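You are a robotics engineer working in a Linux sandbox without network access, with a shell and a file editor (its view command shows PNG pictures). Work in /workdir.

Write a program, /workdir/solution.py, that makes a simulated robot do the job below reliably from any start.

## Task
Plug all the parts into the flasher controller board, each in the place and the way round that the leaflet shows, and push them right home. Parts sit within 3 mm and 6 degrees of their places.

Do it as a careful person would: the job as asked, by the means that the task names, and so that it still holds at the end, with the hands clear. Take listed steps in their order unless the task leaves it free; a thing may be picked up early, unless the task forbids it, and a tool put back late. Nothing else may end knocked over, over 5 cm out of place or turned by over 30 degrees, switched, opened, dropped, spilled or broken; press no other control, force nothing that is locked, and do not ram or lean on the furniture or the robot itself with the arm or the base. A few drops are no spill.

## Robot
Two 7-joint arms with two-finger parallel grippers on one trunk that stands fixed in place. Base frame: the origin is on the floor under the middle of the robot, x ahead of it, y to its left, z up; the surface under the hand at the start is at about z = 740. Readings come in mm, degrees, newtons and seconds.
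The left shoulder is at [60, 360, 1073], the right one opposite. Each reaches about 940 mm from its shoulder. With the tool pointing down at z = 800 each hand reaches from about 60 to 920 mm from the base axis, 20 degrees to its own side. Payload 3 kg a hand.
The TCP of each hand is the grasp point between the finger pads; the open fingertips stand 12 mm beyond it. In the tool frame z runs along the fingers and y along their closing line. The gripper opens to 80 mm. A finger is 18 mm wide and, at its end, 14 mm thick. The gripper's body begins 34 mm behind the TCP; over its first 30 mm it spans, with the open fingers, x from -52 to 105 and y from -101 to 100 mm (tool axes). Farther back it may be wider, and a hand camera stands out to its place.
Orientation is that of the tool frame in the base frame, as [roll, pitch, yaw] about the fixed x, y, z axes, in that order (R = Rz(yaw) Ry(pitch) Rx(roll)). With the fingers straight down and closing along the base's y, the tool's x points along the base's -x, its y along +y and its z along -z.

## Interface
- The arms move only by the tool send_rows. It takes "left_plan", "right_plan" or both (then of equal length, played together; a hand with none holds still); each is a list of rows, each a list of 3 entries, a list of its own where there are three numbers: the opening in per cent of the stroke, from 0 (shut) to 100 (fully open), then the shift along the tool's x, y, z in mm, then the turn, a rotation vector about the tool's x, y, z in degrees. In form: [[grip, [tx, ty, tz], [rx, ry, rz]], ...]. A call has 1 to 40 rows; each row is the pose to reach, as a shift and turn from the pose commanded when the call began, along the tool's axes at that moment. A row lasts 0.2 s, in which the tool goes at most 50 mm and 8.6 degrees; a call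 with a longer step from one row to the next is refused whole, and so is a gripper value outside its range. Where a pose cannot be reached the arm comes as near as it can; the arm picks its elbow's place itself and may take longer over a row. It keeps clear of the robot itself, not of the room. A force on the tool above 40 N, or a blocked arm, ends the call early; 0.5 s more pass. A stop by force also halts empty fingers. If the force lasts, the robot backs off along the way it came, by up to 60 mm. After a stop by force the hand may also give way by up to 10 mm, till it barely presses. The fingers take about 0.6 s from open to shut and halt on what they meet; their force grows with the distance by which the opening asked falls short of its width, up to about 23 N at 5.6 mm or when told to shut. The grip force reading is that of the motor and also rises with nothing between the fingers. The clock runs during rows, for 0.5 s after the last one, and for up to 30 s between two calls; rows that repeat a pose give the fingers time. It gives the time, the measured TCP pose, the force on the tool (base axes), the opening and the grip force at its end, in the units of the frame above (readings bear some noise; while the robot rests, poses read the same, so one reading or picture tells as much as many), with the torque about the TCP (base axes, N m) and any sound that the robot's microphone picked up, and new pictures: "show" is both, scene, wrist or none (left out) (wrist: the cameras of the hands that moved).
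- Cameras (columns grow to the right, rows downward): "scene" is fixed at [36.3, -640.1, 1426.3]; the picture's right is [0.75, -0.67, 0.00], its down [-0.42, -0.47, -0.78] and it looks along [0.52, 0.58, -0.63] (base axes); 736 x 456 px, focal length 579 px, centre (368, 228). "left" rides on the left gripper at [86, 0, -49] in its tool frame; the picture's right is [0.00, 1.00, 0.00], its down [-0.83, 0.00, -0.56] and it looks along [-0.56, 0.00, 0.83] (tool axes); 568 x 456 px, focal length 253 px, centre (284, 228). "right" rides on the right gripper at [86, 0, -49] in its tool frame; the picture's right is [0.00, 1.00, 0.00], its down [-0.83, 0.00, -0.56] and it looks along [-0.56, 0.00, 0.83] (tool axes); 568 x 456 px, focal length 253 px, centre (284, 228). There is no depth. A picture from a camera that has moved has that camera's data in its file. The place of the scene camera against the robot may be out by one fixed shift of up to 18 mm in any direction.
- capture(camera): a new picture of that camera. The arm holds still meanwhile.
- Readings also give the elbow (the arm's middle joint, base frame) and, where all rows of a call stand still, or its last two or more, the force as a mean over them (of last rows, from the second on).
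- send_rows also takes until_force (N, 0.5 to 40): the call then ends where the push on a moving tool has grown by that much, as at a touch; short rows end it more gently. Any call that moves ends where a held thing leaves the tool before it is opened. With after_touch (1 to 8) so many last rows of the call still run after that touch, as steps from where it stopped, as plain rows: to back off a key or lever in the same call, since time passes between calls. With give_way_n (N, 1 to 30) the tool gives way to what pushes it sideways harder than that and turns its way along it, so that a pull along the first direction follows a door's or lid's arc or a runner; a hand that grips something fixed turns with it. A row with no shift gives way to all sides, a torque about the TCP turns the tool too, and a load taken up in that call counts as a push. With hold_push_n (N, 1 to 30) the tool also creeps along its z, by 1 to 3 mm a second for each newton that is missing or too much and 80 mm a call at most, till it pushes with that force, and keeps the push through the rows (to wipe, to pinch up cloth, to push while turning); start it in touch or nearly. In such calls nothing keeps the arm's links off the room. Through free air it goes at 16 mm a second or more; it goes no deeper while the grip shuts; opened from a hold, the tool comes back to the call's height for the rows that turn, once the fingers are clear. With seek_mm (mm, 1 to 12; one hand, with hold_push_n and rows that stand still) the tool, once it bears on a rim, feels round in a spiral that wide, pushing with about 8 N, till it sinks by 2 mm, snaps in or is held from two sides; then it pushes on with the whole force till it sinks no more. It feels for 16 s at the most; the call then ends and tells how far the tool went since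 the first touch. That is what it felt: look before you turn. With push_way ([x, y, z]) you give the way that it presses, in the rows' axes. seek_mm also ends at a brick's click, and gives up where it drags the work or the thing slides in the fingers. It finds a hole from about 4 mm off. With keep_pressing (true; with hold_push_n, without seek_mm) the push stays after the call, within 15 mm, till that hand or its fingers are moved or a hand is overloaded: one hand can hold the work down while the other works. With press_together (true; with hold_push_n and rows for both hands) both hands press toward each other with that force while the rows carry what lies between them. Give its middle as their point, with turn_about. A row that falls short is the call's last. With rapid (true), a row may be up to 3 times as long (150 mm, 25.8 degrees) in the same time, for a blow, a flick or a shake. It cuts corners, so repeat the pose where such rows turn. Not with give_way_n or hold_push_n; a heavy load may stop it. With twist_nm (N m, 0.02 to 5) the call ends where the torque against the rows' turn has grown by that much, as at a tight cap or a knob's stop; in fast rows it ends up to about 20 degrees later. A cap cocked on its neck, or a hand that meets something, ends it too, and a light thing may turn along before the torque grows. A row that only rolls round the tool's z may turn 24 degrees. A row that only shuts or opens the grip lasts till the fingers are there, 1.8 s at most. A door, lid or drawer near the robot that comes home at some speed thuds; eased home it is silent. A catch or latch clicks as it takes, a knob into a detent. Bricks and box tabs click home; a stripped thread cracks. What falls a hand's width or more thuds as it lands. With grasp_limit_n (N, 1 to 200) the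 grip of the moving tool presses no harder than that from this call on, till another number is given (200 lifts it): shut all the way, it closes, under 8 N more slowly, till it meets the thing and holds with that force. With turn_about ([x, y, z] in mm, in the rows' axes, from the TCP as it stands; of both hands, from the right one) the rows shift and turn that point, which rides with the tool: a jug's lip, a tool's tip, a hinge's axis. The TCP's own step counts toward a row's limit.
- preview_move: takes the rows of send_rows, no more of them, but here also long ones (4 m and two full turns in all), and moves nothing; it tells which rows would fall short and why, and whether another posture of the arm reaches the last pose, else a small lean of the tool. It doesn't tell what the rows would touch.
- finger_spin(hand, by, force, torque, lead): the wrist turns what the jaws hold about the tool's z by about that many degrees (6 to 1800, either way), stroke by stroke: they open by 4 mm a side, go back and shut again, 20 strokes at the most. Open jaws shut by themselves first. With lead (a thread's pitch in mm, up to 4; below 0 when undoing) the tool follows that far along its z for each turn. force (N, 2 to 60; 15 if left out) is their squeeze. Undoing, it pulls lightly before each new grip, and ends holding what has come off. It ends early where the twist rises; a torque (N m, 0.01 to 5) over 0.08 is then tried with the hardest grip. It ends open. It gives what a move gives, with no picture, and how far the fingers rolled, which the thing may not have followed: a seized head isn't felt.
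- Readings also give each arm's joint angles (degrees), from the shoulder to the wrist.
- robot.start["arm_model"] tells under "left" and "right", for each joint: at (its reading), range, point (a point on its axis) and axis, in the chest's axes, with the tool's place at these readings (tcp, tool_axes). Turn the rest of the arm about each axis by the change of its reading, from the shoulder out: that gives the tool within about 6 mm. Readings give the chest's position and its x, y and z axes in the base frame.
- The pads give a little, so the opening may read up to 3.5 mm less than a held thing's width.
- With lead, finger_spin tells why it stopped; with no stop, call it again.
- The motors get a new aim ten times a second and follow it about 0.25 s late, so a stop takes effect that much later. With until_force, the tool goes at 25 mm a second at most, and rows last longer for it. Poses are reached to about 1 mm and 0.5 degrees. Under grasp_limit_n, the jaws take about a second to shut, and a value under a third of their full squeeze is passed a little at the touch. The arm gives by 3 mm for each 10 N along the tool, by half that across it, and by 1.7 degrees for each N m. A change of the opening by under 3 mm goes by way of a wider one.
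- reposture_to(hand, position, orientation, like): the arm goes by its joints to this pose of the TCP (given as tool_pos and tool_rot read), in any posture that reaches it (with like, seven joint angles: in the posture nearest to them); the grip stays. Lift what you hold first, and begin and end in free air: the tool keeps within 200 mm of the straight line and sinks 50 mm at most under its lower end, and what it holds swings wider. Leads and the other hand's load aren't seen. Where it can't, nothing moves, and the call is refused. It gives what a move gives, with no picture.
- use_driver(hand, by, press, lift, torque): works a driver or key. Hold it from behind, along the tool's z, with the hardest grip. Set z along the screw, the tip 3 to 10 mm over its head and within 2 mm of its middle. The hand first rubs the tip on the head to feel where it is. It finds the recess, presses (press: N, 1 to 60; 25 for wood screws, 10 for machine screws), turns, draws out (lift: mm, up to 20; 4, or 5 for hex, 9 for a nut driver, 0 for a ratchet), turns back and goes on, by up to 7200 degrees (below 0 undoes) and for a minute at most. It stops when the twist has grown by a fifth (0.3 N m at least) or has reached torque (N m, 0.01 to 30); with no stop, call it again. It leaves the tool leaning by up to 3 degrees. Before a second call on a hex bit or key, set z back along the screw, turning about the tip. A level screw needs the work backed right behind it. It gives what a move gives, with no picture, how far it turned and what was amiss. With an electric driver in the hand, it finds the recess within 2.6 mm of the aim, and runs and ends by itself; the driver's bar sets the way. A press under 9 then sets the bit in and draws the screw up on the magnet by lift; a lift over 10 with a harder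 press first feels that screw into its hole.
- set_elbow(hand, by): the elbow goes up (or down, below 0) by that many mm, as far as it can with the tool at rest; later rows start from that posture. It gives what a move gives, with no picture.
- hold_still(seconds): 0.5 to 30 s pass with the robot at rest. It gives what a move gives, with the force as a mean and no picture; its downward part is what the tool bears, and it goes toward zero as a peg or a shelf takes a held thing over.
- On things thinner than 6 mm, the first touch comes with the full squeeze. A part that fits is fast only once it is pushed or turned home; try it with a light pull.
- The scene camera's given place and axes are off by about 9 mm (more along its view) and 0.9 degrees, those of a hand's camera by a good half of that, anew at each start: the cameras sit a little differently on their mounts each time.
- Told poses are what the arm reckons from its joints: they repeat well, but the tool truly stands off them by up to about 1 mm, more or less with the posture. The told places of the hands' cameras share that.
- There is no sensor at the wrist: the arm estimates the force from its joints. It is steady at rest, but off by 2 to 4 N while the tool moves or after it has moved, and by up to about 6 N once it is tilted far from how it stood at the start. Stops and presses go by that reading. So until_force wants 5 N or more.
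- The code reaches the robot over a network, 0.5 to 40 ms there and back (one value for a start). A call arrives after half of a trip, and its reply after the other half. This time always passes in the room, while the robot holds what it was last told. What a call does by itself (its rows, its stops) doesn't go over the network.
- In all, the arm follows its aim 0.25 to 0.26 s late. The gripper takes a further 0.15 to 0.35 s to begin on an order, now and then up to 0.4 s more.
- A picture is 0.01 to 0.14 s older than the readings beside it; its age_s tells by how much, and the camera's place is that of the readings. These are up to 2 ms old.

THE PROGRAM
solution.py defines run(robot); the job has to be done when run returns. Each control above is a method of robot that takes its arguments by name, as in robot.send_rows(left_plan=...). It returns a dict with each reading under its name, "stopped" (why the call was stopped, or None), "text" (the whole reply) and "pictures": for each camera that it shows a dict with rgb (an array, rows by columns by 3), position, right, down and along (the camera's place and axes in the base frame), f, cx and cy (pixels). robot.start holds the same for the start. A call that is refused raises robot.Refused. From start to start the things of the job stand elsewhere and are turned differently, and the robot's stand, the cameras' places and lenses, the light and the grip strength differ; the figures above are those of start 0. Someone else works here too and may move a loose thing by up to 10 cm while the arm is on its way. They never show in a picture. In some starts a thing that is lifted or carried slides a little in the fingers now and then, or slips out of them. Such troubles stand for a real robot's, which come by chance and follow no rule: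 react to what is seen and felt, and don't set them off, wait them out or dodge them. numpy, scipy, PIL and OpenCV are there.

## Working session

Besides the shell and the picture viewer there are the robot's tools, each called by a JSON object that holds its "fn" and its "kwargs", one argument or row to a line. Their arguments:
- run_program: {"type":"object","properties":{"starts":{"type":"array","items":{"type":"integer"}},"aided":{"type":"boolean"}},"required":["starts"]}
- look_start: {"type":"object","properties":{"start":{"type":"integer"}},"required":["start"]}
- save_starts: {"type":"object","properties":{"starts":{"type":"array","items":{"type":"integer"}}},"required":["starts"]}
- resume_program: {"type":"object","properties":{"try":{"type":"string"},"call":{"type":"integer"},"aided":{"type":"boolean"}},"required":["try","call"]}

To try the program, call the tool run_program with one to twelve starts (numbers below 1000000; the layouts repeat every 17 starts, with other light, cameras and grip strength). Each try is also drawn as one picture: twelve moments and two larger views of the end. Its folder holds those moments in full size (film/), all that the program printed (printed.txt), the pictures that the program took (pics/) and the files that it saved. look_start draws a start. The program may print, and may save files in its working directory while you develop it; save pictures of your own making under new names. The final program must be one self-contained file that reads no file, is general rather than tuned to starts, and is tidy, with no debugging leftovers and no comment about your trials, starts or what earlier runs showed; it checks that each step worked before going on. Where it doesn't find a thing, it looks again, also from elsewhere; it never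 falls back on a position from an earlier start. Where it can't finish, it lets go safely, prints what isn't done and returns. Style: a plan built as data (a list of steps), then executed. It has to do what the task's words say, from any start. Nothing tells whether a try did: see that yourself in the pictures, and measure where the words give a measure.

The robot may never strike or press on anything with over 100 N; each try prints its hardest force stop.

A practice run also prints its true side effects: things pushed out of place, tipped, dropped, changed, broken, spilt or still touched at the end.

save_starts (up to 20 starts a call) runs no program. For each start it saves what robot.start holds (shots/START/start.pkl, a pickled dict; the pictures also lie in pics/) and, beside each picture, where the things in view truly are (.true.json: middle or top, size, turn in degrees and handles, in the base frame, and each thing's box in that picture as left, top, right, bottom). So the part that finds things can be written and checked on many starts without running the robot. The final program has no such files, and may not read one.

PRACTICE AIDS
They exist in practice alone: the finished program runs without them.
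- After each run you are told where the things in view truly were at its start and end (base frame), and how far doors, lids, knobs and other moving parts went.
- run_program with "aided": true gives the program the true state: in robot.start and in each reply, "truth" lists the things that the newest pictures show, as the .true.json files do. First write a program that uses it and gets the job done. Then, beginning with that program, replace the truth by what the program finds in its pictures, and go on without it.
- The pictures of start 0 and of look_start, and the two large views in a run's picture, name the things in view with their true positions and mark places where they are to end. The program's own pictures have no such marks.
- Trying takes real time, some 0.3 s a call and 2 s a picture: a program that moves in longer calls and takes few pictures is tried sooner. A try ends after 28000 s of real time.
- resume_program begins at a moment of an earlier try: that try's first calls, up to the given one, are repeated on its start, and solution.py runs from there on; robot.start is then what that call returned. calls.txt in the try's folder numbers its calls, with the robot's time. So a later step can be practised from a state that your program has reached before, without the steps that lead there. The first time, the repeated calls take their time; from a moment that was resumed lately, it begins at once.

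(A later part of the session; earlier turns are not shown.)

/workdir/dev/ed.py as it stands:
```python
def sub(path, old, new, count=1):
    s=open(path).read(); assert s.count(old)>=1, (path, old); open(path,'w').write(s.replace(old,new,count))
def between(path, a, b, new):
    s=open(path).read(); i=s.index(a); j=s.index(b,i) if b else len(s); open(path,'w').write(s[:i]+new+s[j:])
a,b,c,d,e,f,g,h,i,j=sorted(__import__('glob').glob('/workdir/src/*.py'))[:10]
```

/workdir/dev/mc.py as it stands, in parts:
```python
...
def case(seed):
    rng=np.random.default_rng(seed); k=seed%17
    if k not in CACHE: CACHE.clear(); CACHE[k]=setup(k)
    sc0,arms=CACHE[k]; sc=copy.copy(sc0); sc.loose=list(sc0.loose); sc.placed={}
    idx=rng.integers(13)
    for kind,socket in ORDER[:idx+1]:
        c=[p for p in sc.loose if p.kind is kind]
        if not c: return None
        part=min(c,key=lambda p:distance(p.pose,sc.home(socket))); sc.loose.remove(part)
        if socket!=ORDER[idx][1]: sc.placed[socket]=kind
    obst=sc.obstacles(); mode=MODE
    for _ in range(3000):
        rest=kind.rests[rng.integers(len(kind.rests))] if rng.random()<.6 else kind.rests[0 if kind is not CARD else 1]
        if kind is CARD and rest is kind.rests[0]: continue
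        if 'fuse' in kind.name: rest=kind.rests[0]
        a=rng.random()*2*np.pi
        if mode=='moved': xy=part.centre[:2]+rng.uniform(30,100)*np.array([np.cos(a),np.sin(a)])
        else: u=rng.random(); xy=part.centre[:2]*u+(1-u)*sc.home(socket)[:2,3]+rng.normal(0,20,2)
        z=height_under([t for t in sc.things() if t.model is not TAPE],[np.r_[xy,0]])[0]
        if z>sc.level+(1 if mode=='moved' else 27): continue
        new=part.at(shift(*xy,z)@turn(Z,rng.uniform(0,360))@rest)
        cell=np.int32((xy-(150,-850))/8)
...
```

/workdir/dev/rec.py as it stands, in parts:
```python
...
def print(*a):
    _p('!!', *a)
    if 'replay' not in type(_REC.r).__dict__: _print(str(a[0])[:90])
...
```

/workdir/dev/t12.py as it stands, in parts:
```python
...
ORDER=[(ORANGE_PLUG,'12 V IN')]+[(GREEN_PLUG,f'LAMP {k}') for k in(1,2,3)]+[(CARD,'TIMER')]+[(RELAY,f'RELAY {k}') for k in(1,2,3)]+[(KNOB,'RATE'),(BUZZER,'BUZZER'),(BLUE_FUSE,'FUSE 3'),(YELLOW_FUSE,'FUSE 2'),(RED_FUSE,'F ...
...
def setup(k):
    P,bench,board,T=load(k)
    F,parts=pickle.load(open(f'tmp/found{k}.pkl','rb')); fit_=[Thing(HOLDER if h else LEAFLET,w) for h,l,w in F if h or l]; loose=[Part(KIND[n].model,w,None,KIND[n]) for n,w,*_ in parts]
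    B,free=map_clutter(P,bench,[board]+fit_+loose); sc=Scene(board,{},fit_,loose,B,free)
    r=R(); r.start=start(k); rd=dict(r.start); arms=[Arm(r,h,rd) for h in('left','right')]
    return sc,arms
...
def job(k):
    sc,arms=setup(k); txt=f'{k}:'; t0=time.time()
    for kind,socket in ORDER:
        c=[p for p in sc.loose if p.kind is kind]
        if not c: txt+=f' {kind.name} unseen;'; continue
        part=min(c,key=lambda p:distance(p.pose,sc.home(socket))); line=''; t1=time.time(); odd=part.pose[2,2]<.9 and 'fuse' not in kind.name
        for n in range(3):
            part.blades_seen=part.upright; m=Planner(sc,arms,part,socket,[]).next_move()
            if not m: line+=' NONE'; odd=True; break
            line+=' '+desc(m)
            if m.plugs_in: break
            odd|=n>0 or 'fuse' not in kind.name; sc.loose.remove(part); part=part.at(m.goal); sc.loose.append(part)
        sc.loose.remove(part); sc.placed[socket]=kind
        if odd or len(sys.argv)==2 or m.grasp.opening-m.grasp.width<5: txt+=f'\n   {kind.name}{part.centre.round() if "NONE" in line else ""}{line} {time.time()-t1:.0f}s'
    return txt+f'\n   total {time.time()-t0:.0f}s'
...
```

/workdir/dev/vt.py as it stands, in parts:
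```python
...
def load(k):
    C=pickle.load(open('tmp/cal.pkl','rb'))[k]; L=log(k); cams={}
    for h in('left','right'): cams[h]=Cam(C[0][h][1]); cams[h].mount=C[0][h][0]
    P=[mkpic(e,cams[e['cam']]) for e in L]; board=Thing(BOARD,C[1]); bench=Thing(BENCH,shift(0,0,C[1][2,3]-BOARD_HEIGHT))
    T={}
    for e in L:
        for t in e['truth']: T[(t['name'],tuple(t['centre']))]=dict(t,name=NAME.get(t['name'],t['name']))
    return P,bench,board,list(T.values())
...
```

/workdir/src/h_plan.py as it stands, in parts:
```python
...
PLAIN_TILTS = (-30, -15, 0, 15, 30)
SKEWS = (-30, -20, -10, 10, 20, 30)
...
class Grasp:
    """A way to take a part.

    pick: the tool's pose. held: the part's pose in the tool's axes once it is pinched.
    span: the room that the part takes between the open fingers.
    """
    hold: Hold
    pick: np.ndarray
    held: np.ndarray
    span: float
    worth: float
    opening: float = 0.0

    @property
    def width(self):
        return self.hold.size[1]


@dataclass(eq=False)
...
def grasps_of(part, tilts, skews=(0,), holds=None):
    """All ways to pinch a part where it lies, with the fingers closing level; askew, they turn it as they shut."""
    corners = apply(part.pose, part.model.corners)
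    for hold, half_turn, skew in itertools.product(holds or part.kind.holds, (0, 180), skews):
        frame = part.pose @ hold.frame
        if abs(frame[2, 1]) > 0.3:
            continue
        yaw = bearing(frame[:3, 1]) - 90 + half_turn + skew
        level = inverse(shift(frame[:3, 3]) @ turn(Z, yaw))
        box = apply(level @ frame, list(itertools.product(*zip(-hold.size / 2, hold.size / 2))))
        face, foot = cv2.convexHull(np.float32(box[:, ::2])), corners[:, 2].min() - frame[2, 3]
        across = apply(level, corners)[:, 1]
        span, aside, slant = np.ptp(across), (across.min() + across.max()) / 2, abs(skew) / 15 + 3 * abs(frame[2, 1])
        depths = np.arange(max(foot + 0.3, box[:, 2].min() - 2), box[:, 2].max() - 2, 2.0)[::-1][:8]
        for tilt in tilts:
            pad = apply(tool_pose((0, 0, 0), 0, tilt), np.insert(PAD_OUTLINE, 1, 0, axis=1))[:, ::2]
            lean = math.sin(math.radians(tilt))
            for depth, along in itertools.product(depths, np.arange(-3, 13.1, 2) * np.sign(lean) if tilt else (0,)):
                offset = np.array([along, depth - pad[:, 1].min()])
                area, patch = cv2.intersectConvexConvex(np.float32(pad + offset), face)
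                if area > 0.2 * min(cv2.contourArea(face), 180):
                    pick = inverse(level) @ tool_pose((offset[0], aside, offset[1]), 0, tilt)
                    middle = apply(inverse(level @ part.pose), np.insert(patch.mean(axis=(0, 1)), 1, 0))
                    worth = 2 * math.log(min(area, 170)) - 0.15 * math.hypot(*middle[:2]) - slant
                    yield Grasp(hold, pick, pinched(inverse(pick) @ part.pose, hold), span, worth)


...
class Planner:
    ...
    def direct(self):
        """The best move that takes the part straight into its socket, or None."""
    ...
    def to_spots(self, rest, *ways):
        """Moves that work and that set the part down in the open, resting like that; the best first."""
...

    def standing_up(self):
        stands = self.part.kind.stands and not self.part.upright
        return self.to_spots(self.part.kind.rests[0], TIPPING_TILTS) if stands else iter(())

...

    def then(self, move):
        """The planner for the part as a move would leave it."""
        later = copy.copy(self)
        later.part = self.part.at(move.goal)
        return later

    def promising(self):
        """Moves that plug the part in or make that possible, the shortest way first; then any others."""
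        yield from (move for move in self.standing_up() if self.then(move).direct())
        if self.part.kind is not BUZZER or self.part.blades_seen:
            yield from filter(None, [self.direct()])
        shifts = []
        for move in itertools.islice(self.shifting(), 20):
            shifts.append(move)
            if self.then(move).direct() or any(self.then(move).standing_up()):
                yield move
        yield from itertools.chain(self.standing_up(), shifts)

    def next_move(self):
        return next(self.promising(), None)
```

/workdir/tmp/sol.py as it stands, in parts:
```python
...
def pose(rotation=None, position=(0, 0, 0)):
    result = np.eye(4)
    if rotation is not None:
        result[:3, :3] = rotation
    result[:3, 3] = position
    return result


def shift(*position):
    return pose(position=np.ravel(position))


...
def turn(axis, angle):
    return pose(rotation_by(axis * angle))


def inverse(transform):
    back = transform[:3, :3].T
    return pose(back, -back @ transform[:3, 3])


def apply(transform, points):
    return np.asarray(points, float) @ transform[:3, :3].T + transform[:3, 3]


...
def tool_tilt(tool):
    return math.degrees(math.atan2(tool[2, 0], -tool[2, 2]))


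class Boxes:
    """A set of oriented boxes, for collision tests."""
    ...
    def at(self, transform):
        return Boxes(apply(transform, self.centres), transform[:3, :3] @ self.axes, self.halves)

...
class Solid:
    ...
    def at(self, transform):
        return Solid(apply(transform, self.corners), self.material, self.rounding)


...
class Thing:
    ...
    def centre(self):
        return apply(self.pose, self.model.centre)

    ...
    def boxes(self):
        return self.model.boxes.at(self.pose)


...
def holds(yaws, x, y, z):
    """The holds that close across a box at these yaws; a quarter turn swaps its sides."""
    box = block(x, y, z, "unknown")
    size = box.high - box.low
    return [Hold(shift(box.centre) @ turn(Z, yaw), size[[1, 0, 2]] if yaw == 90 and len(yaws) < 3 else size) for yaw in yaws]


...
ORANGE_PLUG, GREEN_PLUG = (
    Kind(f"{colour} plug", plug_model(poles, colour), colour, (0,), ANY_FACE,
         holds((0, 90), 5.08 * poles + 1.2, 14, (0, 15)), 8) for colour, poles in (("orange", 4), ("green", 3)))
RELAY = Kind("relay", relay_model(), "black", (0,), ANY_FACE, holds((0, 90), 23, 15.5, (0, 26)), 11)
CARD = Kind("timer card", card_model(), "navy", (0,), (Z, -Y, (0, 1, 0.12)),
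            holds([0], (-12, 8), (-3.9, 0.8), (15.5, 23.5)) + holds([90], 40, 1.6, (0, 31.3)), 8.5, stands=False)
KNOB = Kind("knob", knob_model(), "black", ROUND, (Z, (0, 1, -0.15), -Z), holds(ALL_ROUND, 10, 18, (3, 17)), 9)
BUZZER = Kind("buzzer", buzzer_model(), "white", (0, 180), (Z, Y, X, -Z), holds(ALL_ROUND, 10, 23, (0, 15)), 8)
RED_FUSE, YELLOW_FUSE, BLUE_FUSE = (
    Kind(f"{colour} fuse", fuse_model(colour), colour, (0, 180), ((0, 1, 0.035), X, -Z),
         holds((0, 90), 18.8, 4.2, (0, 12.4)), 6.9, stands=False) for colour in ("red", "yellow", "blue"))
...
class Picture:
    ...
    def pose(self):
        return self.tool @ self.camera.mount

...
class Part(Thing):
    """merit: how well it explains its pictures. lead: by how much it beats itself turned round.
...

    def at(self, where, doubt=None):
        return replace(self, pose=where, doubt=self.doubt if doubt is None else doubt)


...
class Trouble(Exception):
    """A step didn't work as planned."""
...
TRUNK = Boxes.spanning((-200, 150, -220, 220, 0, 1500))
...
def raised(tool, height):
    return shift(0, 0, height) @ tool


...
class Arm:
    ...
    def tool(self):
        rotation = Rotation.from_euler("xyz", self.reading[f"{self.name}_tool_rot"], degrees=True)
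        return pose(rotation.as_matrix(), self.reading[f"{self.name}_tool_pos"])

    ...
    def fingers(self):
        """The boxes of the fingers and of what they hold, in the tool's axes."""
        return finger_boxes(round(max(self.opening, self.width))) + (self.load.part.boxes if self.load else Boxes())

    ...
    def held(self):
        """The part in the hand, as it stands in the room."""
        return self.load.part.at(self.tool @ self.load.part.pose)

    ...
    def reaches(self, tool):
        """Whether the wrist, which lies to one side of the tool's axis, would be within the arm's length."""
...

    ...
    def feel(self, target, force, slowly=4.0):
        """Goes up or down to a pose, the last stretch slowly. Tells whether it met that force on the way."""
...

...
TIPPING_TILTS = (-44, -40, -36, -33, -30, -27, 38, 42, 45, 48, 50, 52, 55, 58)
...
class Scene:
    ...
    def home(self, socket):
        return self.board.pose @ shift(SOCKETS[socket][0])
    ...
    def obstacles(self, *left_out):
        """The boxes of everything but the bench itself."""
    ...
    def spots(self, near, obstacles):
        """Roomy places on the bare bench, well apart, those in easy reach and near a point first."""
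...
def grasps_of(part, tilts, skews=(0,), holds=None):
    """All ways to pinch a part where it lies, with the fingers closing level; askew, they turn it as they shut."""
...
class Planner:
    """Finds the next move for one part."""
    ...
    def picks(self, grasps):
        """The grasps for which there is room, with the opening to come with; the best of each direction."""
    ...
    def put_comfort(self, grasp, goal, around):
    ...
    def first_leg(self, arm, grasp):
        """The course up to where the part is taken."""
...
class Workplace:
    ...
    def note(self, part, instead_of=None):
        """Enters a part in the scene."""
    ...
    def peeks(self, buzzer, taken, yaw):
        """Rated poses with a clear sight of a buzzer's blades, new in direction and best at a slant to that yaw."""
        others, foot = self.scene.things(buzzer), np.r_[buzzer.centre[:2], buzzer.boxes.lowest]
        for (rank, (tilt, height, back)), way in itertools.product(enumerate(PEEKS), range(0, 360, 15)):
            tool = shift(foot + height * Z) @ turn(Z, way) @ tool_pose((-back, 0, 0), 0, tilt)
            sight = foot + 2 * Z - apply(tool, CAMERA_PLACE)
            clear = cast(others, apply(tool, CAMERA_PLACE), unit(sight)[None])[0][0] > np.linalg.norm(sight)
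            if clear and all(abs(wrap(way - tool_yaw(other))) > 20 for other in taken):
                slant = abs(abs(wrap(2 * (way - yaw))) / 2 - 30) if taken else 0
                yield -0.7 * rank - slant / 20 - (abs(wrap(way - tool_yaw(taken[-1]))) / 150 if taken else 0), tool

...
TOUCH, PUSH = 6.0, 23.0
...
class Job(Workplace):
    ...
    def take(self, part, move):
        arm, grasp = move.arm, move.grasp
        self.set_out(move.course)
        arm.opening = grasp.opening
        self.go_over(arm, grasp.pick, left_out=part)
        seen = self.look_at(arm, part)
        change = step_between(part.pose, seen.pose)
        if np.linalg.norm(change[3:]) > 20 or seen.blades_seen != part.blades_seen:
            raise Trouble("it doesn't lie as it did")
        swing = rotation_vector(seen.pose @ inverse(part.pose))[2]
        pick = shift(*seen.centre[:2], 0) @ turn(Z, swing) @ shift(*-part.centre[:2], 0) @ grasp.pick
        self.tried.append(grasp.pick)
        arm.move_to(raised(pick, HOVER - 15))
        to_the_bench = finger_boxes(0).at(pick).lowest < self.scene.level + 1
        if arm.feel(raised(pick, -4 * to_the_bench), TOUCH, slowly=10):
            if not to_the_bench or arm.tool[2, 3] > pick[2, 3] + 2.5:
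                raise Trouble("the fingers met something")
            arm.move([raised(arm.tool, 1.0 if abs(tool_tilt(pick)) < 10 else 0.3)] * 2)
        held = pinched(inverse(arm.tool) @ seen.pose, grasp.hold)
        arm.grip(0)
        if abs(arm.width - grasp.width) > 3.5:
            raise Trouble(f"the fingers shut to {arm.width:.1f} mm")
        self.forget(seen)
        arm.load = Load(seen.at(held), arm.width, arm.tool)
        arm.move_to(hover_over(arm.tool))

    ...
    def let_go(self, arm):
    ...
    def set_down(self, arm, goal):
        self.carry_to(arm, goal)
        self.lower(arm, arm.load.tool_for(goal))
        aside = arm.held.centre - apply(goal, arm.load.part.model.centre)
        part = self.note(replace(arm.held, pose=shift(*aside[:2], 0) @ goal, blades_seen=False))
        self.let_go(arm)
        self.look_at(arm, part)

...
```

View /workdir/tmp/a.png

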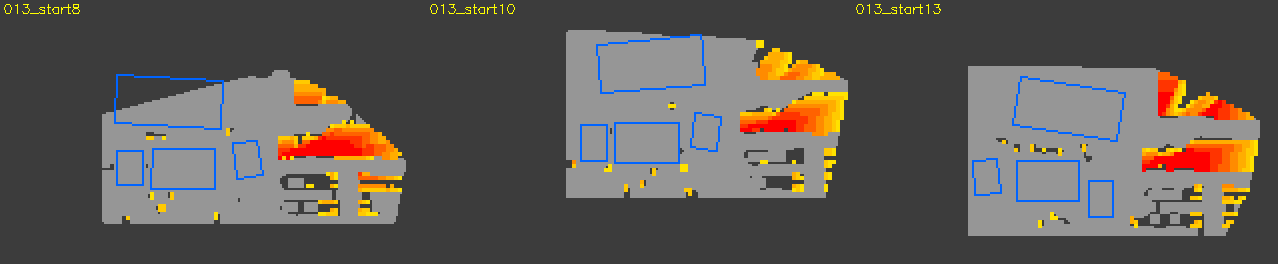

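```bash
cd /workdir/dev; cat > /tmp/u1.py <<'E'
import sys; sys.path.insert(0,'/workdir/dev')
from t12 import *
sc,arms=setup(0); sc.loose=[]
spot=sc.spots(sc.board.pose[:3,3],sc.obstacles())[0]; print(spot)
for kind,socket in ((GREEN_PLUG,'LAMP 1'),(RELAY,'RELAY 1'),(KNOB,'RATE'),(BUZZER,'BUZZER'),(RED_FUSE,'FUSE 1')):
    part=Part(kind.model,shift(spot)@kind.rests[-1],kind=kind); pl=Planner(sc,arms,part,socket,[])
    for h in (0,3,6,9):
        out=[]
        for rest in [r for r in kind.rests if abs(r[2,2])<.5]:
            flat=shift(0,0,sc.level+h)@rest
            g=[replace(g,worth=g.worth+pl.put_comfort(g,flat,Boxes())) for g in grasps_of(part,TIPPING_TILTS)]
            g=pl.picks(g); out.append((len(g),round(max([x.worth for x in g],default=0),1),sorted({round(tool_tilt(x.pick)) for x in g})))
        print(kind.name,h,out)
E
timeout 500 python3 /tmp/u1.py
```

```text
[678.   -66.   740.32]
green plug 0 [(0, 0, []), (0, 0, []), (0, 0, []), (0, 0, [])]
green plug 3 [(0, 0, []), (0, 0, []), (0, 0, []), (0, 0, [])]
green plug 6 [(0, 0, []), (0, 0, []), (0, 0, []), (0, 0, [])]
green plug 9 [(0, 0, []), (0, 0, []), (0, 0, []), (0, 0, [])]
relay 0 [(0, 0, []), (0, 0, []), (0, 0, []), (0, 0, [])]
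relay 3 [(0, 0, []), (0, 0, []), (0, 0, []), (0, 0, [])]
relay 6 [(0, 0, []), (0, 0, []), (0, 0, []), (0, 0, [])]
relay 9 [(0, 0, []), (0, 0, []), (0, 0, []), (0, 0, [])]
knob 0 [(0, 0, [])]
knob 3 [(0, 0, [])]
knob 6 [(0, 0, [])]
knob 9 [(0, 0, [])]
buzzer 0 [(0, 0, []), (0, 0, [])]
buzzer 3 [(0, 0, []), (0, 0, [])]
buzzer 6 [(0, 0, []), (0, 0, [])]
buzzer 9 [(0, 0, []), (0, 0, [])]
red fuse 0 [(0, 0, []), (0, 0, [])]
red fuse 3 [(0, 0, []), (0, 0, [])]
red fuse 6 [(0, 0, []), (0, 0, [])]
red fuse 9 [(0, 0, []), (0, 0, [])]
```

```bash
cd /workdir/dev; cat > /tmp/u1.py <<'E'
import sys; sys.path.insert(0,'/workdir/dev')
from t12 import *
sc,arms=setup(0); sc.loose=[]
spot=np.r_[550,100,sc.level]
for kind,socket in ((GREEN_PLUG,'LAMP 1'),(RELAY,'RELAY 1'),(KNOB,'RATE'),(BUZZER,'BUZZER'),(RED_FUSE,'FUSE 1')):
    part=Part(kind.model,shift(spot)@kind.rests[-1],kind=kind); pl=Planner(sc,arms,part,socket,[]); pl.obstacles=TRUNK.at(shift(300,0,-1000))
    G=list(grasps_of(part,TIPPING_TILTS))
    for h in (0,3,6,9,15):
        out=[]
        for rest in [r for r in kind.rests if abs(r[2,2])<.5]:
            flat=shift(0,0,sc.level+h)@rest
            g=[replace(g,worth=g.worth+pl.put_comfort(g,flat,Boxes())) for g in G]
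            n=sum(x.worth>-99 for x in g)
            g=pl.picks(g); out.append((n,len(g),round(max([x.worth for x in g],default=0),1),sorted({round(tool_tilt(x.pick)) for x in g})))
        print(kind.name,h,out)
E
timeout 500 python3 /tmp/u1.py
```

```text
green plug 0 [(np.int64(35), 0, 0, []), (np.int64(43), 0, 0, []), (np.int64(60), 3, np.float64(13.4), [-33, 55, 58]), (np.int64(60), 3, np.float64(13.4), [-33, 55, 58])]
green plug 3 [(np.int64(71), 2, np.float64(13.5), [-33, 58]), (np.int64(78), 3, np.float64(13.9), [-33, 55, 58]), (np.int64(102), 4, np.float64(14.5), [-36, -33, 55, 58]), (np.int64(102), 4, np.float64(14.5), [-36, -33, 55, 58])]
green plug 6 [(np.int64(115), 6, np.float64(14.9), [-36, -33, -30, 52, 55, 58]), (np.int64(125), 6, np.float64(14.9), [-36, -33, -30, 52, 55, 58]), (np.int64(159), 6, np.float64(15.4), [-36, -33, -30, 52, 55, 58]), (np.int64(159), 6, np.float64(15.4), [-36, -33, -30, 52, 55, 58])]
green plug 9 [(np.int64(177), 8, np.float64(15.7), [-36, -33, -30, -27, 50, 52, 55, 58]), (np.int64(187), 8, np.float64(15.7), [-36, -33, -30, -27, 50, 52, 55, 58]), (np.int64(221), 8, np.float64(16.2), [-36, -33, -30, -27, 50, 52, 55, 58]), (np.int64(221), 8, np.float64(16.2), [-36, -33, -30, -27, 50, 52, 55, 58])]
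green plug 15 [(np.int64(292), 9, np.float64(17.1), [-36, -33, -30, -27, 48, 50, 52, 55, 58]), (np.int64(301), 9, np.float64(17.2), [-36, -33, -30, -27, 48, 50, 52, 55, 58]), (np.int64(329), 9, np.float64(17.6), [-36, -33, -30, -27, 48, 50, 52, 55, 58]), (np.int64(329), 9, np.float64(17.6), [-36, -33, -30, -27, 48, 50, 52, 55, 58])]
relay 0 [(np.int64(75), 4, np.float64(16.4), [-40, -36, 55, 58]), (np.int64(75), 4, np.float64(16.4), [-40, -36, 55, 58]), (np.int64(162), 5, np.float64(17.3), [-40, -36, -33, 55, 58]), (np.int64(162), 5, np.float64(17.3), [-40, -36, -33, 55, 58])]
relay 3 [(np.int64(125), 5, np.float64(17.1), [-40, -36, -33, 55, 58]), (np.int64(125), 5, np.float64(17.1), [-40, -36, -33, 55, 58]), (np.int64(237), 7, np.float64(17.6), [-40, -36, -33, -30, 52, 55, 58]), (np.int64(237), 7, np.float64(17.6), [-40, -36, -33, -30, 52, 55, 58])]
relay 6 [(np.int64(193), 7, np.float64(17.7), [-40, -36, -33, -30, 52, 55, 58]), (np.int64(193), 7, np.float64(17.7), [-40, -36, -33, -30, 52, 55, 58]), (np.int64(330), 9, np.float64(17.9), [-40, -36, -33, -30, -27, 50, 52, 55, 58]), (np.int64(330), 9, np.float64(17.9), [-40, -36, -33, -30, -27, 50, 52, 55, 58])]
relay 9 [(np.int64(273), 9, np.float64(18.0), [-40, -36, -33, -30, -27, 50, 52, 55, 58]), (np.int64(273), 9, np.float64(18.0), [-40, -36, -33, -30, -27, 50, 52, 55, 58]), (np.int64(414), 10, np.float64(18.2), [-40, -36, -33, -30, -27, 48, 50, 52, 55, 58]), (np.int64(414), 10, np.float64(18.2), [-40, -36, -33, -30, -27, 48, 50, 52, 55, 58])]
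relay 15 [(np.int64(422), 10, np.float64(18.7), [-40, -36, -33, -30, -27, 48, 50, 52, 55, 58]), (np.int64(422), 10, np.float64(18.7), [-40, -36, -33, -30, -27, 48, 50, 52, 55, 58]), (np.int64(542), 11, np.float64(18.8), [-40, -36, -33, -30, -27, 45, 48, 50, 52, 55, 58]), (np.int64(542), 11, np.float64(18.8), [-40, -36, -33, -30, -27, 45, 48, 50, 52, 55, 58])]
knob 0 [(np.int64(190), 10, np.float64(16.4), [-36, -33, -30, -27, 45, 48, 50, 52, 55, 58])]
knob 3 [(np.int64(278), 10, np.float64(17.0), [-36, -33, -30, -27, 45, 48, 50, 52, 55, 58])]
knob 6 [(np.int64(364), 11, np.float64(17.3), [-36, -33, -30, -27, 42, 45, 48, 50, 52, 55, 58])]
knob 9 [(np.int64(411), 11, np.float64(17.7), [-36, -33, -30, -27, 42, 45, 48, 50, 52, 55, 58])]
knob 15 [(np.int64(449), 12, np.float64(18.2), [-36, -33, -30, -27, 38, 42, 45, 48, 50, 52, 55, 58])]
buzzer 0 [(np.int64(100), 4, np.float64(14.0), [-36, -33, 55, 58]), (np.int64(100), 4, np.float64(14.0), [-36, -33, 55, 58])]
buzzer 3 [(np.int64(151), 6, np.float64(15.0), [-36, -33, -30, 52, 55, 58]), (np.int64(151), 6, np.float64(15.0), [-36, -33, -30, 52, 55, 58])]
buzzer 6 [(np.int64(217), 8, np.float64(15.7), [-36, -33, -30, -27, 50, 52, 55, 58]), (np.int64(217), 8, np.float64(15.7), [-36, -33, -30, -27, 50, 52, 55, 58])]
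buzzer 9 [(np.int64(277), 9, np.float64(16.4), [-36, -33, -30, -27, 48, 50, 52, 55, 58]), (np.int64(277), 9, np.float64(16.4), [-36, -33, -30, -27, 48, 50, 52, 55, 58])]
buzzer 15 [(np.int64(376), 10, np.float64(17.3), [-36, -33, -30, -27, 45, 48, 50, 52, 55, 58]), (np.int64(376), 10, np.float64(17.3), [-36, -33, -30, -27, 45, 48, 50, 52, 55, 58])]
red fuse 0 [(np.int64(0), 0, 0, []), (np.int64(59), 1, np.float64(13.1), [-33])]
red fuse 3 [(np.int64(2), 0, 0, []), (np.int64(90), 4, np.float64(14.4), [-33, -30, 52, 55])]
red fuse 6 [(np.int64(10), 0, 0, []), (np.int64(136), 6, np.float64(15.1), [-36, -33, -30, -27, 52, 55])]
red fuse 9 [(np.int64(29), 0, 0, []), (np.int64(186), 7, np.float64(15.9), [-36, -33, -30, -27, 50, 52, 55])]
red fuse 15 [(np.int64(93), 4, np.float64(12.5), [-33, -30, 55, 58]), (np.int64(266), 8, np.float64(17.1), [-36, -33, -30, -27, 48, 50, 52, 55])]
```

```bash
cd /workdir/dev; cat > e1.py <<'E'
from ed import *
sub(c,'''            holds([0], (-12, 8), (-3.9, 0.8), (15.5, 23.5)) + holds([90], 40, 1.6, (0, 31.3)), 8.5, stands=False)''',
'''            holds([0], (-12, 8), (-3.9, 0.8), (15.5, 23.5)) + holds([90], 40, 1.6, (0, 31.3))
            + holds([90], (-12, 16.2), (-3.9, -0.8), (14.5, 21.5)), 8.5, stands=False)''')
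sub(h,'''    span: the room that the part takes between the open fingers.
''','''    span: the room that the part takes between the open fingers. grounded: whether they go down till they touch.
''')
sub(h,'''    span: float
    worth''','''    span: float
    grounded: bool
    worth''')
between(h,'''        face, foot = cv2''','''        span, aside, slant''','''        beyond = np.abs(apply(inverse(frame), corners)[:, 1]) > hold.size[1] / 2 + 3
        floor = (corners[beyond, 2].max() if beyond.any() else corners[:, 2].min()) - frame[2, 3]
        face, across = cv2.convexHull(np.float32(box[:, ::2])), apply(level, corners[~beyond])[:, 1]
''')
sub(h,'np.arange(max(foot + 0.3, box[:, 2].min() - 2), box[:, 2].max() - 2, 2.0)','np.arange(max(floor + 0.3, box[:, 2].min() - 2), box[:, 2].max() - 2, 2.0)')
sub(h,'hold), span, worth)','hold), span, depth < floor + 1, worth)')
between(h,'''    def standing_up(self):''','''    def then(self''','''    def turning_over(self):
        """Moves that stand the part up from its side, or lay it on a side if that is the way on."""
        kind, up = self.part.kind, self.part.pose[2, 2]
        if up < -0.5 or (up > 0.5 and not kind.stands):
            rests = [raised(rest, 4) for rest in kind.rests if abs(rest[2, 2]) < 0.5]
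        else:
            rests = kind.rests[:kind.stands and not self.part.upright]
        return itertools.chain.from_iterable(self.to_spots(rest, TIPPING_TILTS) for rest in rests)

    def shifting(self):
        """Moves that leave the part resting as it does."""
        as_it_lies = max(self.part.kind.rests, key=lambda rest: rest[2, :3] @ self.part.pose[2, :3])
        ways = [((0,), None), (SKEWS, None), ((0, *SKEWS), [self.part.kind.lengthwise])]
        return itertools.chain.from_iterable(self.to_spots(as_it_lies, PLAIN_TILTS, *way) for way in ways)

''')
between(h,'''        yield from (move for move in self.standing_up()''','''    def next_move''','''        turns, shifts = [], []
        for move in itertools.islice(self.turning_over() if not self.part.upright else (), 12):
            turns.append(move)
            if self.then(move).gets_on():
                yield move
        if self.part.kind is not BUZZER or self.part.blades_seen:
            yield from filter(None, [self.direct()])
        for move in itertools.islice(self.shifting() if self.part.kind.stands or not self.part.upright else self.turning_over(), 20):
            shifts.append(move)
            if self.then(move).gets_on():
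                yield move
        yield from turns + shifts

''')
sub(h,'''    def promising(self):''','''    def gets_on(self):
        return any(self.turning_over()) or bool(self.direct())

    def promising(self):''')
between(j,'''        to_the_bench = finger''','''                raise Trouble("the fingers met''','''        if arm.feel(raised(pick, -4 * grasp.grounded), TOUCH, slowly=10):
            if not grasp.grounded or arm.tool[2, 3] > pick[2, 3] + 2.5:
''')
sub(j,'''        aside = arm.held.centre - apply(goal, arm.load.part.model.centre)
        part = self.note(replace(arm.held, pose=shift(*aside[:2], 0) @ goal, blades_seen=False))
''','''        part = arm.held.at(goal)
        settled = shift(*(arm.held.centre - part.centre)[:2], self.scene.level - part.foot) @ goal
        part = self.note(replace(part, pose=settled, blades_seen=False))
''')
sub(f,'''    def at(self, where, doubt=None):''','''    @property
    def foot(self):
        return apply(self.pose, self.model.corners)[:, 2].min()

    def at(self, where, doubt=None):''')
sub(i,'np.r_[buzzer.centre[:2], buzzer.boxes.lowest]','np.r_[buzzer.centre[:2], buzzer.foot]')
E
python3 e1.py; rm e1.py; sed -n '/def turning_over/,$p' ../src/h_plan.py
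```

```text
    def turning_over(self):
        """Moves that stand the part up from its side, or lay it on a side if that is the way on."""
        kind, up = self.part.kind, self.part.pose[2, 2]
        if up < -0.5 or (up > 0.5 and not kind.stands):
            rests = [raised(rest, 4) for rest in kind.rests if abs(rest[2, 2]) < 0.5]
        else:
            rests = kind.rests[:kind.stands and not self.part.upright]
        return itertools.chain.from_iterable(self.to_spots(rest, TIPPING_TILTS) for rest in rests)

    def shifting(self):
        """Moves that leave the part resting as it does."""
        as_it_lies = max(self.part.kind.rests, key=lambda rest: rest[2, :3] @ self.part.pose[2, :3])
        ways = [((0,), None), (SKEWS, None), ((0, *SKEWS), [self.part.kind.lengthwise])]
        return itertools.chain.from_iterable(self.to_spots(as_it_lies, PLAIN_TILTS, *way) for way in ways)

    def then(self, move):
        """The planner for the part as a move would leave it."""
        later = copy.copy(self)
        later.part = self.part.at(move.goal)
        return later

    def gets_on(self):
        return any(self.turning_over()) or bool(self.direct())

    def promising(self):
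        """Moves that plug the part in or make that possible, the shortest way first; then any others."""
        turns, shifts = [], []
        for move in itertools.islice(self.turning_over() if not self.part.upright else (), 12):
            turns.append(move)
            if self.then(move).gets_on():
                yield move
        if self.part.kind is not BUZZER or self.part.blades_seen:
            yield from filter(None, [self.direct()])
        for move in itertools.islice(self.shifting() if self.part.kind.stands or not self.part.upright else self.turning_over(), 20):
            shifts.append(move)
            if self.then(move).gets_on():
                yield move
        yield from turns + shifts

    def next_move(self):
        return next(self.promising(), None)
```

```bash
cd /workdir/dev; cat > e1.py <<'E'
from ed import *
between(h,'''    def turning_over(self):''',None,'''    def on_a_side(self):
        """Moves that tip the part on to a side; the hand has to stay a little higher than the part comes to lie."""
        sides = [rest for rest in self.part.kind.rests if abs(rest[2, 2]) < 0.5]
        return itertools.chain.from_iterable(self.to_spots(raised(rest, 4), TIPPING_TILTS) for rest in sides)

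    def turning_over(self):
        """Moves that bring the part a quarter turn nearer to standing on the bench."""
        if self.part.pose[2, 2] < -0.5:
            return self.on_a_side()
        stands = self.part.kind.stands and not self.part.upright
        return self.to_spots(self.part.kind.rests[0], TIPPING_TILTS) if stands else iter(())

    def shifting(self):
        """Moves that bring the part into the open, resting as it does if it can."""
        if self.part.upright and not self.part.kind.stands:
            return self.on_a_side()
        as_it_lies = max(self.part.kind.rests, key=lambda rest: rest[2, :3] @ self.part.pose[2, :3])
        ways = [((0,), None), (SKEWS, None), ((0, *SKEWS), [self.part.kind.lengthwise])]
        return itertools.chain.from_iterable(self.to_spots(as_it_lies, PLAIN_TILTS, *way) for way in ways)

    def leads_on(self, move):
        """Whether the part could be turned over or plugged in from where a move leaves it."""
        later = copy.copy(self)
        later.part = self.part.at(move.goal).settled_on(self.level)
        return any(later.turning_over()) or bool(later.direct())

    def next_move(self):
        """The first move of the shortest way into the socket, or else any move; None if there is none."""
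        turns, spare_turns = itertools.tee(itertools.islice(self.turning_over(), 12))
        shifts, spare_shifts = itertools.tee(itertools.islice(self.shifting(), 20))
        may_plug_in = self.part.kind is not BUZZER or self.part.blades_seen
        return (next(filter(self.leads_on, turns), None) or (may_plug_in and self.direct())
                or next(itertools.chain(filter(self.leads_on, shifts), spare_turns, spare_shifts), None))
''')
sub(f,'''    def at(self, where, doubt=None):
        return replace(self, pose=where, doubt=self.doubt if doubt is None else doubt)
''','''    def at(self, where, doubt=None):
        return replace(self, pose=where, doubt=self.doubt if doubt is None else doubt)

    def settled_on(self, level):
        return self.at(shift(0, 0, level - self.foot) @ self.pose)
''')
between(j,'''        part = arm.held.at(goal)
''','''        self.let_go(arm)
        self.look_at''','''        aside = arm.held.centre - apply(goal, arm.load.part.model.centre)
        part = self.note(replace(arm.held, pose=shift(*aside[:2], 0) @ goal, blades_seen=False).settled_on(self.scene.level))
''')
E
python3 e1.py; rm e1.py; sed -i 's/part=part.at(m.goal); sc.loose/part=part.at(m.goal).settled_on(sc.level); sc.loose/' mc.py t12.py; time timeout 570 python3 mc.py moved 0 170
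```

```text
36 L2 timer card board[337.  49. -24.] up[ 0. -1.  0.] gap17: l~(-102,-15|0,-15 w40+9 14)L l>(-90,-30|-180,60 w28+9 12) 1s
122 L3 yellow fuse board[-19.  94. -24.] up[0. 1. 0.] gap1: NONE 0s
75 L7 knob board[384. 174. -18.] up[0. 0. 1.] gap26: NONE 18s
27 L10 orange plug board[307.  43. -15.] up[ 0.  0. -1.] gap8: r~(-76,-0|0,-0 w14+9 19) l~(-90,-33|-135,57 w22+9 14) l~(-135,-33|-90,57 w22+9 14) l>(0,-0|-90,-0 w14+9 21) 4s
13 L13 yellow fuse board[ 121. -147.  -25.] up[0. 1. 0.] gap28: r~(-242,30|0,30 w19+9 14) r~(-0,15|-45,15 w19+9 16) r~(-45,-0|45,-0 w19+9 18) r>(45,-30|-180,58 w19+9 12) 14s
115 L13 knob board[  16. -217.  -18.] up[ 0.  0. -1.] gap30: r~(48,-0|-75,-0 w18+9 20) r~(-15,-0|-15,-0 w18+9 20) r~(-15,-0|-15,-0 w18+9 20) r~(-15,-0|-15,-0 w18+9 20) r~(-15,-0|-15,-0 w18+9 20) 137s
66 L15 red fuse board[-67. -96. -24.] up[0. 1. 0.] gap5: l~(-10,-0|-90,-0 w19+9 17)L r>(0,42|0,-46 w19+9 12) 2s
155 ok 152 moves [ 0 78 39 33  2] time mean/max 2.7 137
real	4m18.893s
user	7m11.352s
sys	0m1.375s
```

```bash
cd /workdir/dev; time timeout 575 python3 mc.py slip 200 370
```

```text
289 L0 knob board[ 74. -50.   9.] up[ 0.  0. -1.] gap1: r~(-263,-0|0,-0 w18+9 19) r~(-30,-0|15,-0 w18+9 20) r~(-270,-33|-225,48 w18+9 17) r>(-223,-33|-105,66 w18+9 15) 54s
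306 L0 blue fuse board[ 20. -69. -18.] up[0. 1. 0.] gap1: NONE 0s
323 L0 blue fuse board[  1. -74. -18.] up[0. 1. 0.] gap1: NONE 0s
239 L1 blue fuse board[-66. 138. -24.] up[0. 1. 0.] gap30: l~(-179,15|-45,15 w19+9 15)L l>(-135,45|0,-43 w19+9 13) 1s
224 L3 blue fuse board[-14. -21.   2.] up[0. 1. 0.] gap1: NONE 0s
360 L3 yellow fuse board[  5.  69. -18.] up[0. 1. 0.] gap1: NONE 0s
225 L4 yellow fuse board[ -6. -69. -18.] up[0. 1. 0.] gap1: NONE 0s
344 L4 green plug board[-141.   25.  -18.] up[-1.  0.  0.] gap7: l~(-94,-0|0,-0 w23+9 18)L r~(90,-33|-90,57 w14+9 13) l>(-90,-0|-270,0 w14+9 21) 5s
361 L4 buzzer board[41. 48. 12.] up[ 0.  0. -1.] gap1: l~(39,-0|-15,-0 w23+9 20) r~(-225,58|90,-32 w23+9 15) r~(90,55|75,-35 w23+9 14) r>(-0,-0|0,0 w23+9 20) 20s
277 L5 green plug board[-15. 134. -15.] up[ 0.  0. -1.] gap30: l~(0,-0|-45,-0 w14+9 21) r~(-225,58|90,-32 w14+9 14) l~(-90,-36|90,54 w14+9 15) l>(-90,-0|-270,-0 w14+9 21) 8s
328 L5 green plug board[-183.  144.  -15.] up[ 0.  0. -1.] gap30: l~(-14,-0|-45,-0 w14+9 21) r~(-225,58|90,-32 w14+9 14) l~(-90,-33|-135,57 w14+9 15) r>(45,-0|-270,-0 w14+9 21) 8s
261 L6 relay board[-40.  25.  11.] up[-1.  0.  0.] gap1: l~(-0,-0|0,-0 w37+9 19)L l~(-90,-30|90,60 w16+9 19) l>(-90,-0|-90,-0 w16+9 21) 5s
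278 L6 relay board[-8. 78. -9.] up[-1.  0.  0.] gap1: l~(-3,15|-45,15 w37+9 20)L l~(-135,55|-45,-35 w16+9 16) l>(-45,-0|-90,-0 w16+9 21) 6s
262 L7 buzzer board[158. -80. -15.] up[1. 0. 0.] gap19: r~(-0,-0|-0,-0 w23+9 19) r~(0,-0|0,-0 w23+9 21) r~(0,-0|0,-0 w23+9 21) r~(0,-0|0,-0 w23+9 21) r~(0,-0|0,-0 w23+9 21) 17s
231 L10 green plug board[155. -34. -15.] up[ 0.  0. -1.] gap15: r~(-270,-0|45,-0 w16+9 21) l~(45,-33|-135,57 w16+9 14) l~(-135,-33|-90,57 w16+9 14) l>(0,-0|-90,-0 w14+9 21) 4s
316 L10 orange plug board[168.  68. -15.] up[ 0.  0. -1.] gap8: r~(49,15|0,15 w22+9 17) l~(-180,58|-90,-32 w22+9 14) r~(-90,55|45,-35 w22+9 14) r>(45,-0|0,0 w22+9 21) 6s
215 L11 yellow fuse board[ 30.  95. -24.] up[0. 1. 0.] gap5: NONE 0s
249 L11 buzzer board[  98. -122.  -15.] up[ 0.  0. -1.] gap28: r~(-12,-0|45,-0 w23+9 20) r~(45,55|-45,-35 w23+9 13) r~(-225,-27|-240,63 w23+9 12) r>(-45,-0|-0,-0 w23+9 20) 22s
317 L11 green plug board[-227.   92.  -15.] up[ 0.  0. -1.] gap11: l~(39,-0|0,-0 w14+4 19) l~(0,-33|90,57 w14+9 15) r~(90,-36|-90,54 w14+9 15) r>(-90,-0|90,0 w14+9 21) 7s
234 L13 relay board[-109.  155.   -8.] up[ 0.  0. -1.] gap30: l~(-48,-0|-0,-0 w23+9 21) l~(-180,-30|45,60 w23+9 14) l~(45,-33|45,57 w23+9 17) l>(-45,-0|90,0 w16+9 21) 5s
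251 L13 green plug board[-122.   71.  -13.] up[0. 1. 0.] gap1: l~(19,-0|-270,-0 w23+9 19)L l~(-180,-33|-270,57 w16+9 15) l>(0,-0|-90,-0 w14+9 21) 5s
268 L13 knob board[   9. -119.  -18.] up[ 0.  0. -1.] gap10: r~(5,-0|-240,-0 w18+9 20) r~(-15,-0|-15,-0 w18+9 20) r~(-15,-0|-15,-0 w18+9 20) r~(-15,-0|-15,-0 w18+9 20) r~(-15,-0|-15,-0 w18+9 20) 121s
302 L13 blue fuse board[-19. 127. -24.] up[0. 1. 0.] gap30: l~(-13,-0|-45,-0 w19+9 18)L r>(45,-30|-180,58 w19+9 12) 4s
235 L14 knob board[147. -32. -17.] up[ 0.   1.  -0.1] gap6: NONE 5s
237 L16 blue fuse board[-76. -79. -18.] up[0. 1. 0.] gap1: l~(-3,-0|-45,0 w19+9 15)L l>(-135,45|0,-43 w19+9 13) 1s
271 L16 red fuse board[-81. -66. -18.] up[0. 1. 0.] gap1: NONE 0s
160 ok 150 moves [ 0 76 40 25  9] time mean/max 2.9 121
real	4m45.245s
user	7m59.082s
sys	0m1.436s
```

```bash
cd /workdir/dev; python3 - <<'E'
s=open('mc.py').read()
s=s.replace("idx=rng.integers(13)","idx=rng.choice(eval(os.environ.get('IDX','range(13)')))")
s=s.replace("        if kind is CARD and","        if 'REST' in os.environ: rest=kind.rests[int(os.environ['REST'])]\n        if kind is CARD and")
open('mc.py','w').write(s)
E
time IDX='[9]' REST=1 timeout 575 python3 mc.py moved 0 68
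```

```text
0 L0 buzzer board[  34. -122.  -15.] up[0. 1. 0.] gap16: r~(-264,-0|90,-0 w23+9 21) r~(90,-0|-0,-0 w23+9 21) r~(0,-27|15,63 w23+9 12) r>(-75,-0|-255,0 w23+9 20) 16s
17 L0 buzzer board[  35. -184.  -15.] up[0. 1. 0.] gap30: r~(-5,-0|-90,-0 w23+9 21) r~(-90,-0|0,-0 w23+9 21) r~(0,-27|15,63 w23+9 12) r>(-75,-0|-255,0 w23+9 20) 26s
1 L1 buzzer board[ -63. -135.  -15.] up[0. 1. 0.] gap30: l~(22,-0|0,-0 w23+9 21) l~(0,-0|0,-0 w23+9 21) r~(0,-0|0,-0 w23+9 21) r~(0,-0|0,-0 w23+9 21) r~(0,-0|0,-0 w23+9 21) 20s
35 L1 buzzer board[  51. -106.  -15.] up[0. 1. 0.] gap10: r~(-55,-0|0,-0 w23+9 19) r~(0,-0|0,-0 w23+9 21) r~(0,-0|0,-0 w23+9 21) r~(0,-0|0,-0 w23+9 21) r~(0,-0|0,-0 w23+9 21) 21s
2 L2 buzzer board[  8. 125. -15.] up[0. 1. 0.] gap28: l~(-54,-0|-45,-0 w23+9 19) r~(-45,-0|0,-0 w23+9 21) r~(-0,-27|-240,63 w23+9 12) l>(-45,-0|-0,-0 w23+9 20) 12s
20 L3 buzzer board[284. -14. -15.] up[0. 1. 0.] gap13: r~(57,-0|45,-0 w23+9 20) r~(45,-0|45,-0 w23+9 21) r~(45,-0|45,-0 w23+9 21) r~(45,-0|45,-0 w23+9 21) r~(45,-0|45,-0 w23+9 21) 36s
54 L3 buzzer board[296.  -1. -15.] up[0. 1. 0.] gap29: r~(-59,-0|45,-0 w23+9 21) r~(45,-0|45,-0 w23+9 21) r~(45,-0|45,-0 w23+9 21) r~(45,-0|45,-0 w23+9 21) r~(45,-0|45,-0 w23+9 21) 34s
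6 L6 buzzer board[ 57.  94. -15.] up[0. 1. 0.] gap1: l~(-5,-0|-270,-0 w24+9 20)L l~(0,-0|90,-0 w23+9 21) l~(90,55|-60,-35 w23+9 15) l>(-45,-0|0,0 w23+9 20) 36s
60 L9 buzzer board[ 18. 149. -15.] up[0. 1. 0.] gap30: l~(-83,-0|0,-0 w23+9 20) l~(0,-0|0,-0 w23+9 21) l~(0,-0|0,-0 w23+9 21) l~(0,-0|0,-0 w23+9 21) l~(0,-0|0,-0 w23+9 21) 21s
61 L10 buzzer board[174. -97. -15.] up[0. 1. 0.] gap30: r~(-21,-15|45,-15 w23+9 19) r~(45,-0|45,-0 w23+9 21) r~(45,-0|45,-0 w23+9 21) r~(45,-0|45,-0 w23+9 21) r~(45,-0|45,-0 w23+9 21) 34s
28 L11 buzzer board[ 202. -102.  -15.] up[0. 1. 0.] gap4: r~(12,-0|-0,-0 w24+9 20)L r~(90,-33|-225,57 w23+9 16) r>(-45,-0|-0,-0 w23+9 20) 6s
12 L12 buzzer board[146. 125. -15.] up[0. 1. 0.] gap30: r~(36,15|-0,15 w23+9 20) l~(0,-0|0,-0 w23+9 21) l~(0,-0|0,-0 w23+9 21) l~(0,-0|0,-0 w23+9 21) l~(0,-0|0,-0 w23+9 21) 21s
29 L12 buzzer board[178. 167. -15.] up[0. 1. 0.] gap26: r~(47,-15|45,-15 w23+9 18) r~(45,-0|0,-0 w23+9 21) l~(0,-0|0,-0 w23+9 21) l~(0,-0|0,-0 w23+9 21) l~(0,-0|0,-0 w23+9 21) 22s
63 L12 buzzer board[124. 131. -15.] up[0. 1. 0.] gap30: r~(-18,-0|0,-0 w23+9 21) l~(0,-0|0,-0 w23+9 21) l~(0,-0|0,-0 w23+9 21) l~(0,-0|0,-0 w23+9 21) l~(0,-0|0,-0 w23+9 21) 22s
13 L13 buzzer board[119. 159. -15.] up[0. 1. 0.] gap13: r~(4,-15|-90,-15 w23+9 20) r~(90,-0|45,-0 w23+9 21) l~(45,-36|-270,54 w23+9 15) l>(15,-0|-75,-0 w23+9 20) 19s
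31 L14 buzzer board[ 60. 198. -15.] up[0. 1. 0.] gap21: r~(50,-30|-0,-30 w23+9 14) l~(0,-0|0,-0 w23+9 21) l~(0,-0|0,-0 w23+9 21) l~(0,-0|0,-0 w23+9 21) l~(0,-0|0,-0 w23+9 21) 26s
60 ok 50 moves [ 0  0 20 25  5] time mean/max 9.4 36
real	4m55.637s
user	9m35.975s
sys	0m1.371s
```

```bash
cd /workdir/dev; cat > /tmp/u2.py <<'E'
import sys; sys.path.insert(0,'/workdir/dev')
from t12 import *
for k in (1,12):
    sc,arms=setup(k); sc.loose=[p for p in sc.loose if 'fuse' in p.kind.name]; sc.placed={s:kd for kd,s in ORDER[:9]}
    kind=BUZZER; spots=sc.spots(sc.home('BUZZER')[:3,3],sc.obstacles()); print('board',sc.board.pose[:2,3],'spots',np.round([apply(inverse(sc.board.pose),s)[:2] for s in spots]).tolist())
    for spot in spots[:3]:
      line=''
      for yaw in range(0,360,45):
        part=Part(kind.model,shift(spot)@turn(Z,yaw)@kind.rests[1],kind=kind); pl=Planner(sc,arms,part,'BUZZER',[])
        flat=shift(0,0,sc.level)@kind.rests[0]
        g=[replace(g,worth=g.worth+pl.put_comfort(g,flat,Boxes())) for g in grasps_of(part,TIPPING_TILTS)]
        g=pl.picks(g); leg=[x for x in g if any(a.reaches(x.pick) and pl.first_leg(a,x) for a in arms)]
        line+=f' | {yaw}: {[round(tool_tilt(x.pick)) for x in g]} {len(leg)} {len(list(itertools.islice(pl.turning_over(),3)))}'
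      print(line)
E
timeout 500 python3 /tmp/u2.py
```

```text
board [683.37  19.51] spots [[37.0, -149.0], [117.0, -166.0], [-43.0, -165.0], [-123.0, -149.0], [213.0, -166.0], [-203.0, -165.0], [293.0, -150.0]]
 | 0: [] 0 0 | 45: [] 0 0 | 90: [] 0 0 | 135: [] 0 0 | 180: [-33, -36, -30, -27] 4 3 | 225: [55, -33, 58, -36, 52, -30, -27] 7 3 | 270: [55, -33, 58, -36, 52, -30, -27] 7 3 | 315: [55, -33, 58, -36, 52, -30, -27] 7 3
 | 0: [55, -33, -33, 58, -36, -36, 52, -30, -30, -27, -27] 9 3 | 45: [] 0 0 | 90: [] 0 0 | 135: [] 0 0 | 180: [-33, -36, -30, -27] 4 3 | 225: [55, -33, 58, -36, 52, -30, -27] 7 3 | 270: [55, -33, 58, -36, 52, -30, -27] 7 3 | 315: [55, -33, 58, -36, 52, -30, -27] 7 3
 | 0: [-33, -33, -36, -36, -30, -30, -27, -27] 8 3 | 45: [] 0 0 | 90: [] 0 0 | 135: [] 0 0 | 180: [-33, -36, -30, -27] 4 3 | 225: [55, -33, 58, -36, 52, -30, -27] 7 3 | 270: [55, -33, 58, -36, 52, -30, -27] 7 3 | 315: [55, -33, 58, -36, 52, -30, -27] 7 3
board [582.92  70.53] spots [[41.0, -145.0], [-39.0, -161.0], [-151.0, -145.0], [121.0, -129.0], [152.0, 143.0], [-40.0, 143.0], [281.0, -145.0]]
 | 0: [] 0 0 | 45: [] 0 0 | 90: [] 0 0 | 135: [] 0 0 | 180: [-33, -30, -36, -27] 4 3 | 225: [55, -33, 58, -36, 52, -30, -27] 3 3 | 270: [55, -33, 58, -36, 52, -30, -27] 3 3 | 315: [55, -33, 58, -36, 52, -30, -27] 4 3
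 | 0: [-33, -33, -36, -36, -30, -30, -27, -27] 8 3 | 45: [] 0 0 | 90: [] 0 0 | 135: [] 0 0 | 180: [-33, -36, -30, -27] 4 3 | 225: [55, -33, 58, -36, 52, -30, -27] 3 3 | 270: [55, -33, 58, -36, 52, -30, -27] 1 3 | 315: [55, -33, 58, -36, 52, -30, -27] 6 3
 | 0: [-33, -30, -30, -36, -33, -36, -27, -27] 8 3 | 45: [] 0 0 | 90: [-27] 1 2 | 135: [-27] 1 2 | 180: [-33, -36, 52, 52, -30, 55, 55, 58, 58, -27] 10 3 | 225: [55, -33, 58, -36, 52, -30, -27] 3 2 | 270: [55, -33, 58, -36, 52, -30, -27] 7 2 | 315: [55, -33, 58, -36, 52, -30, -27] 7 1
```

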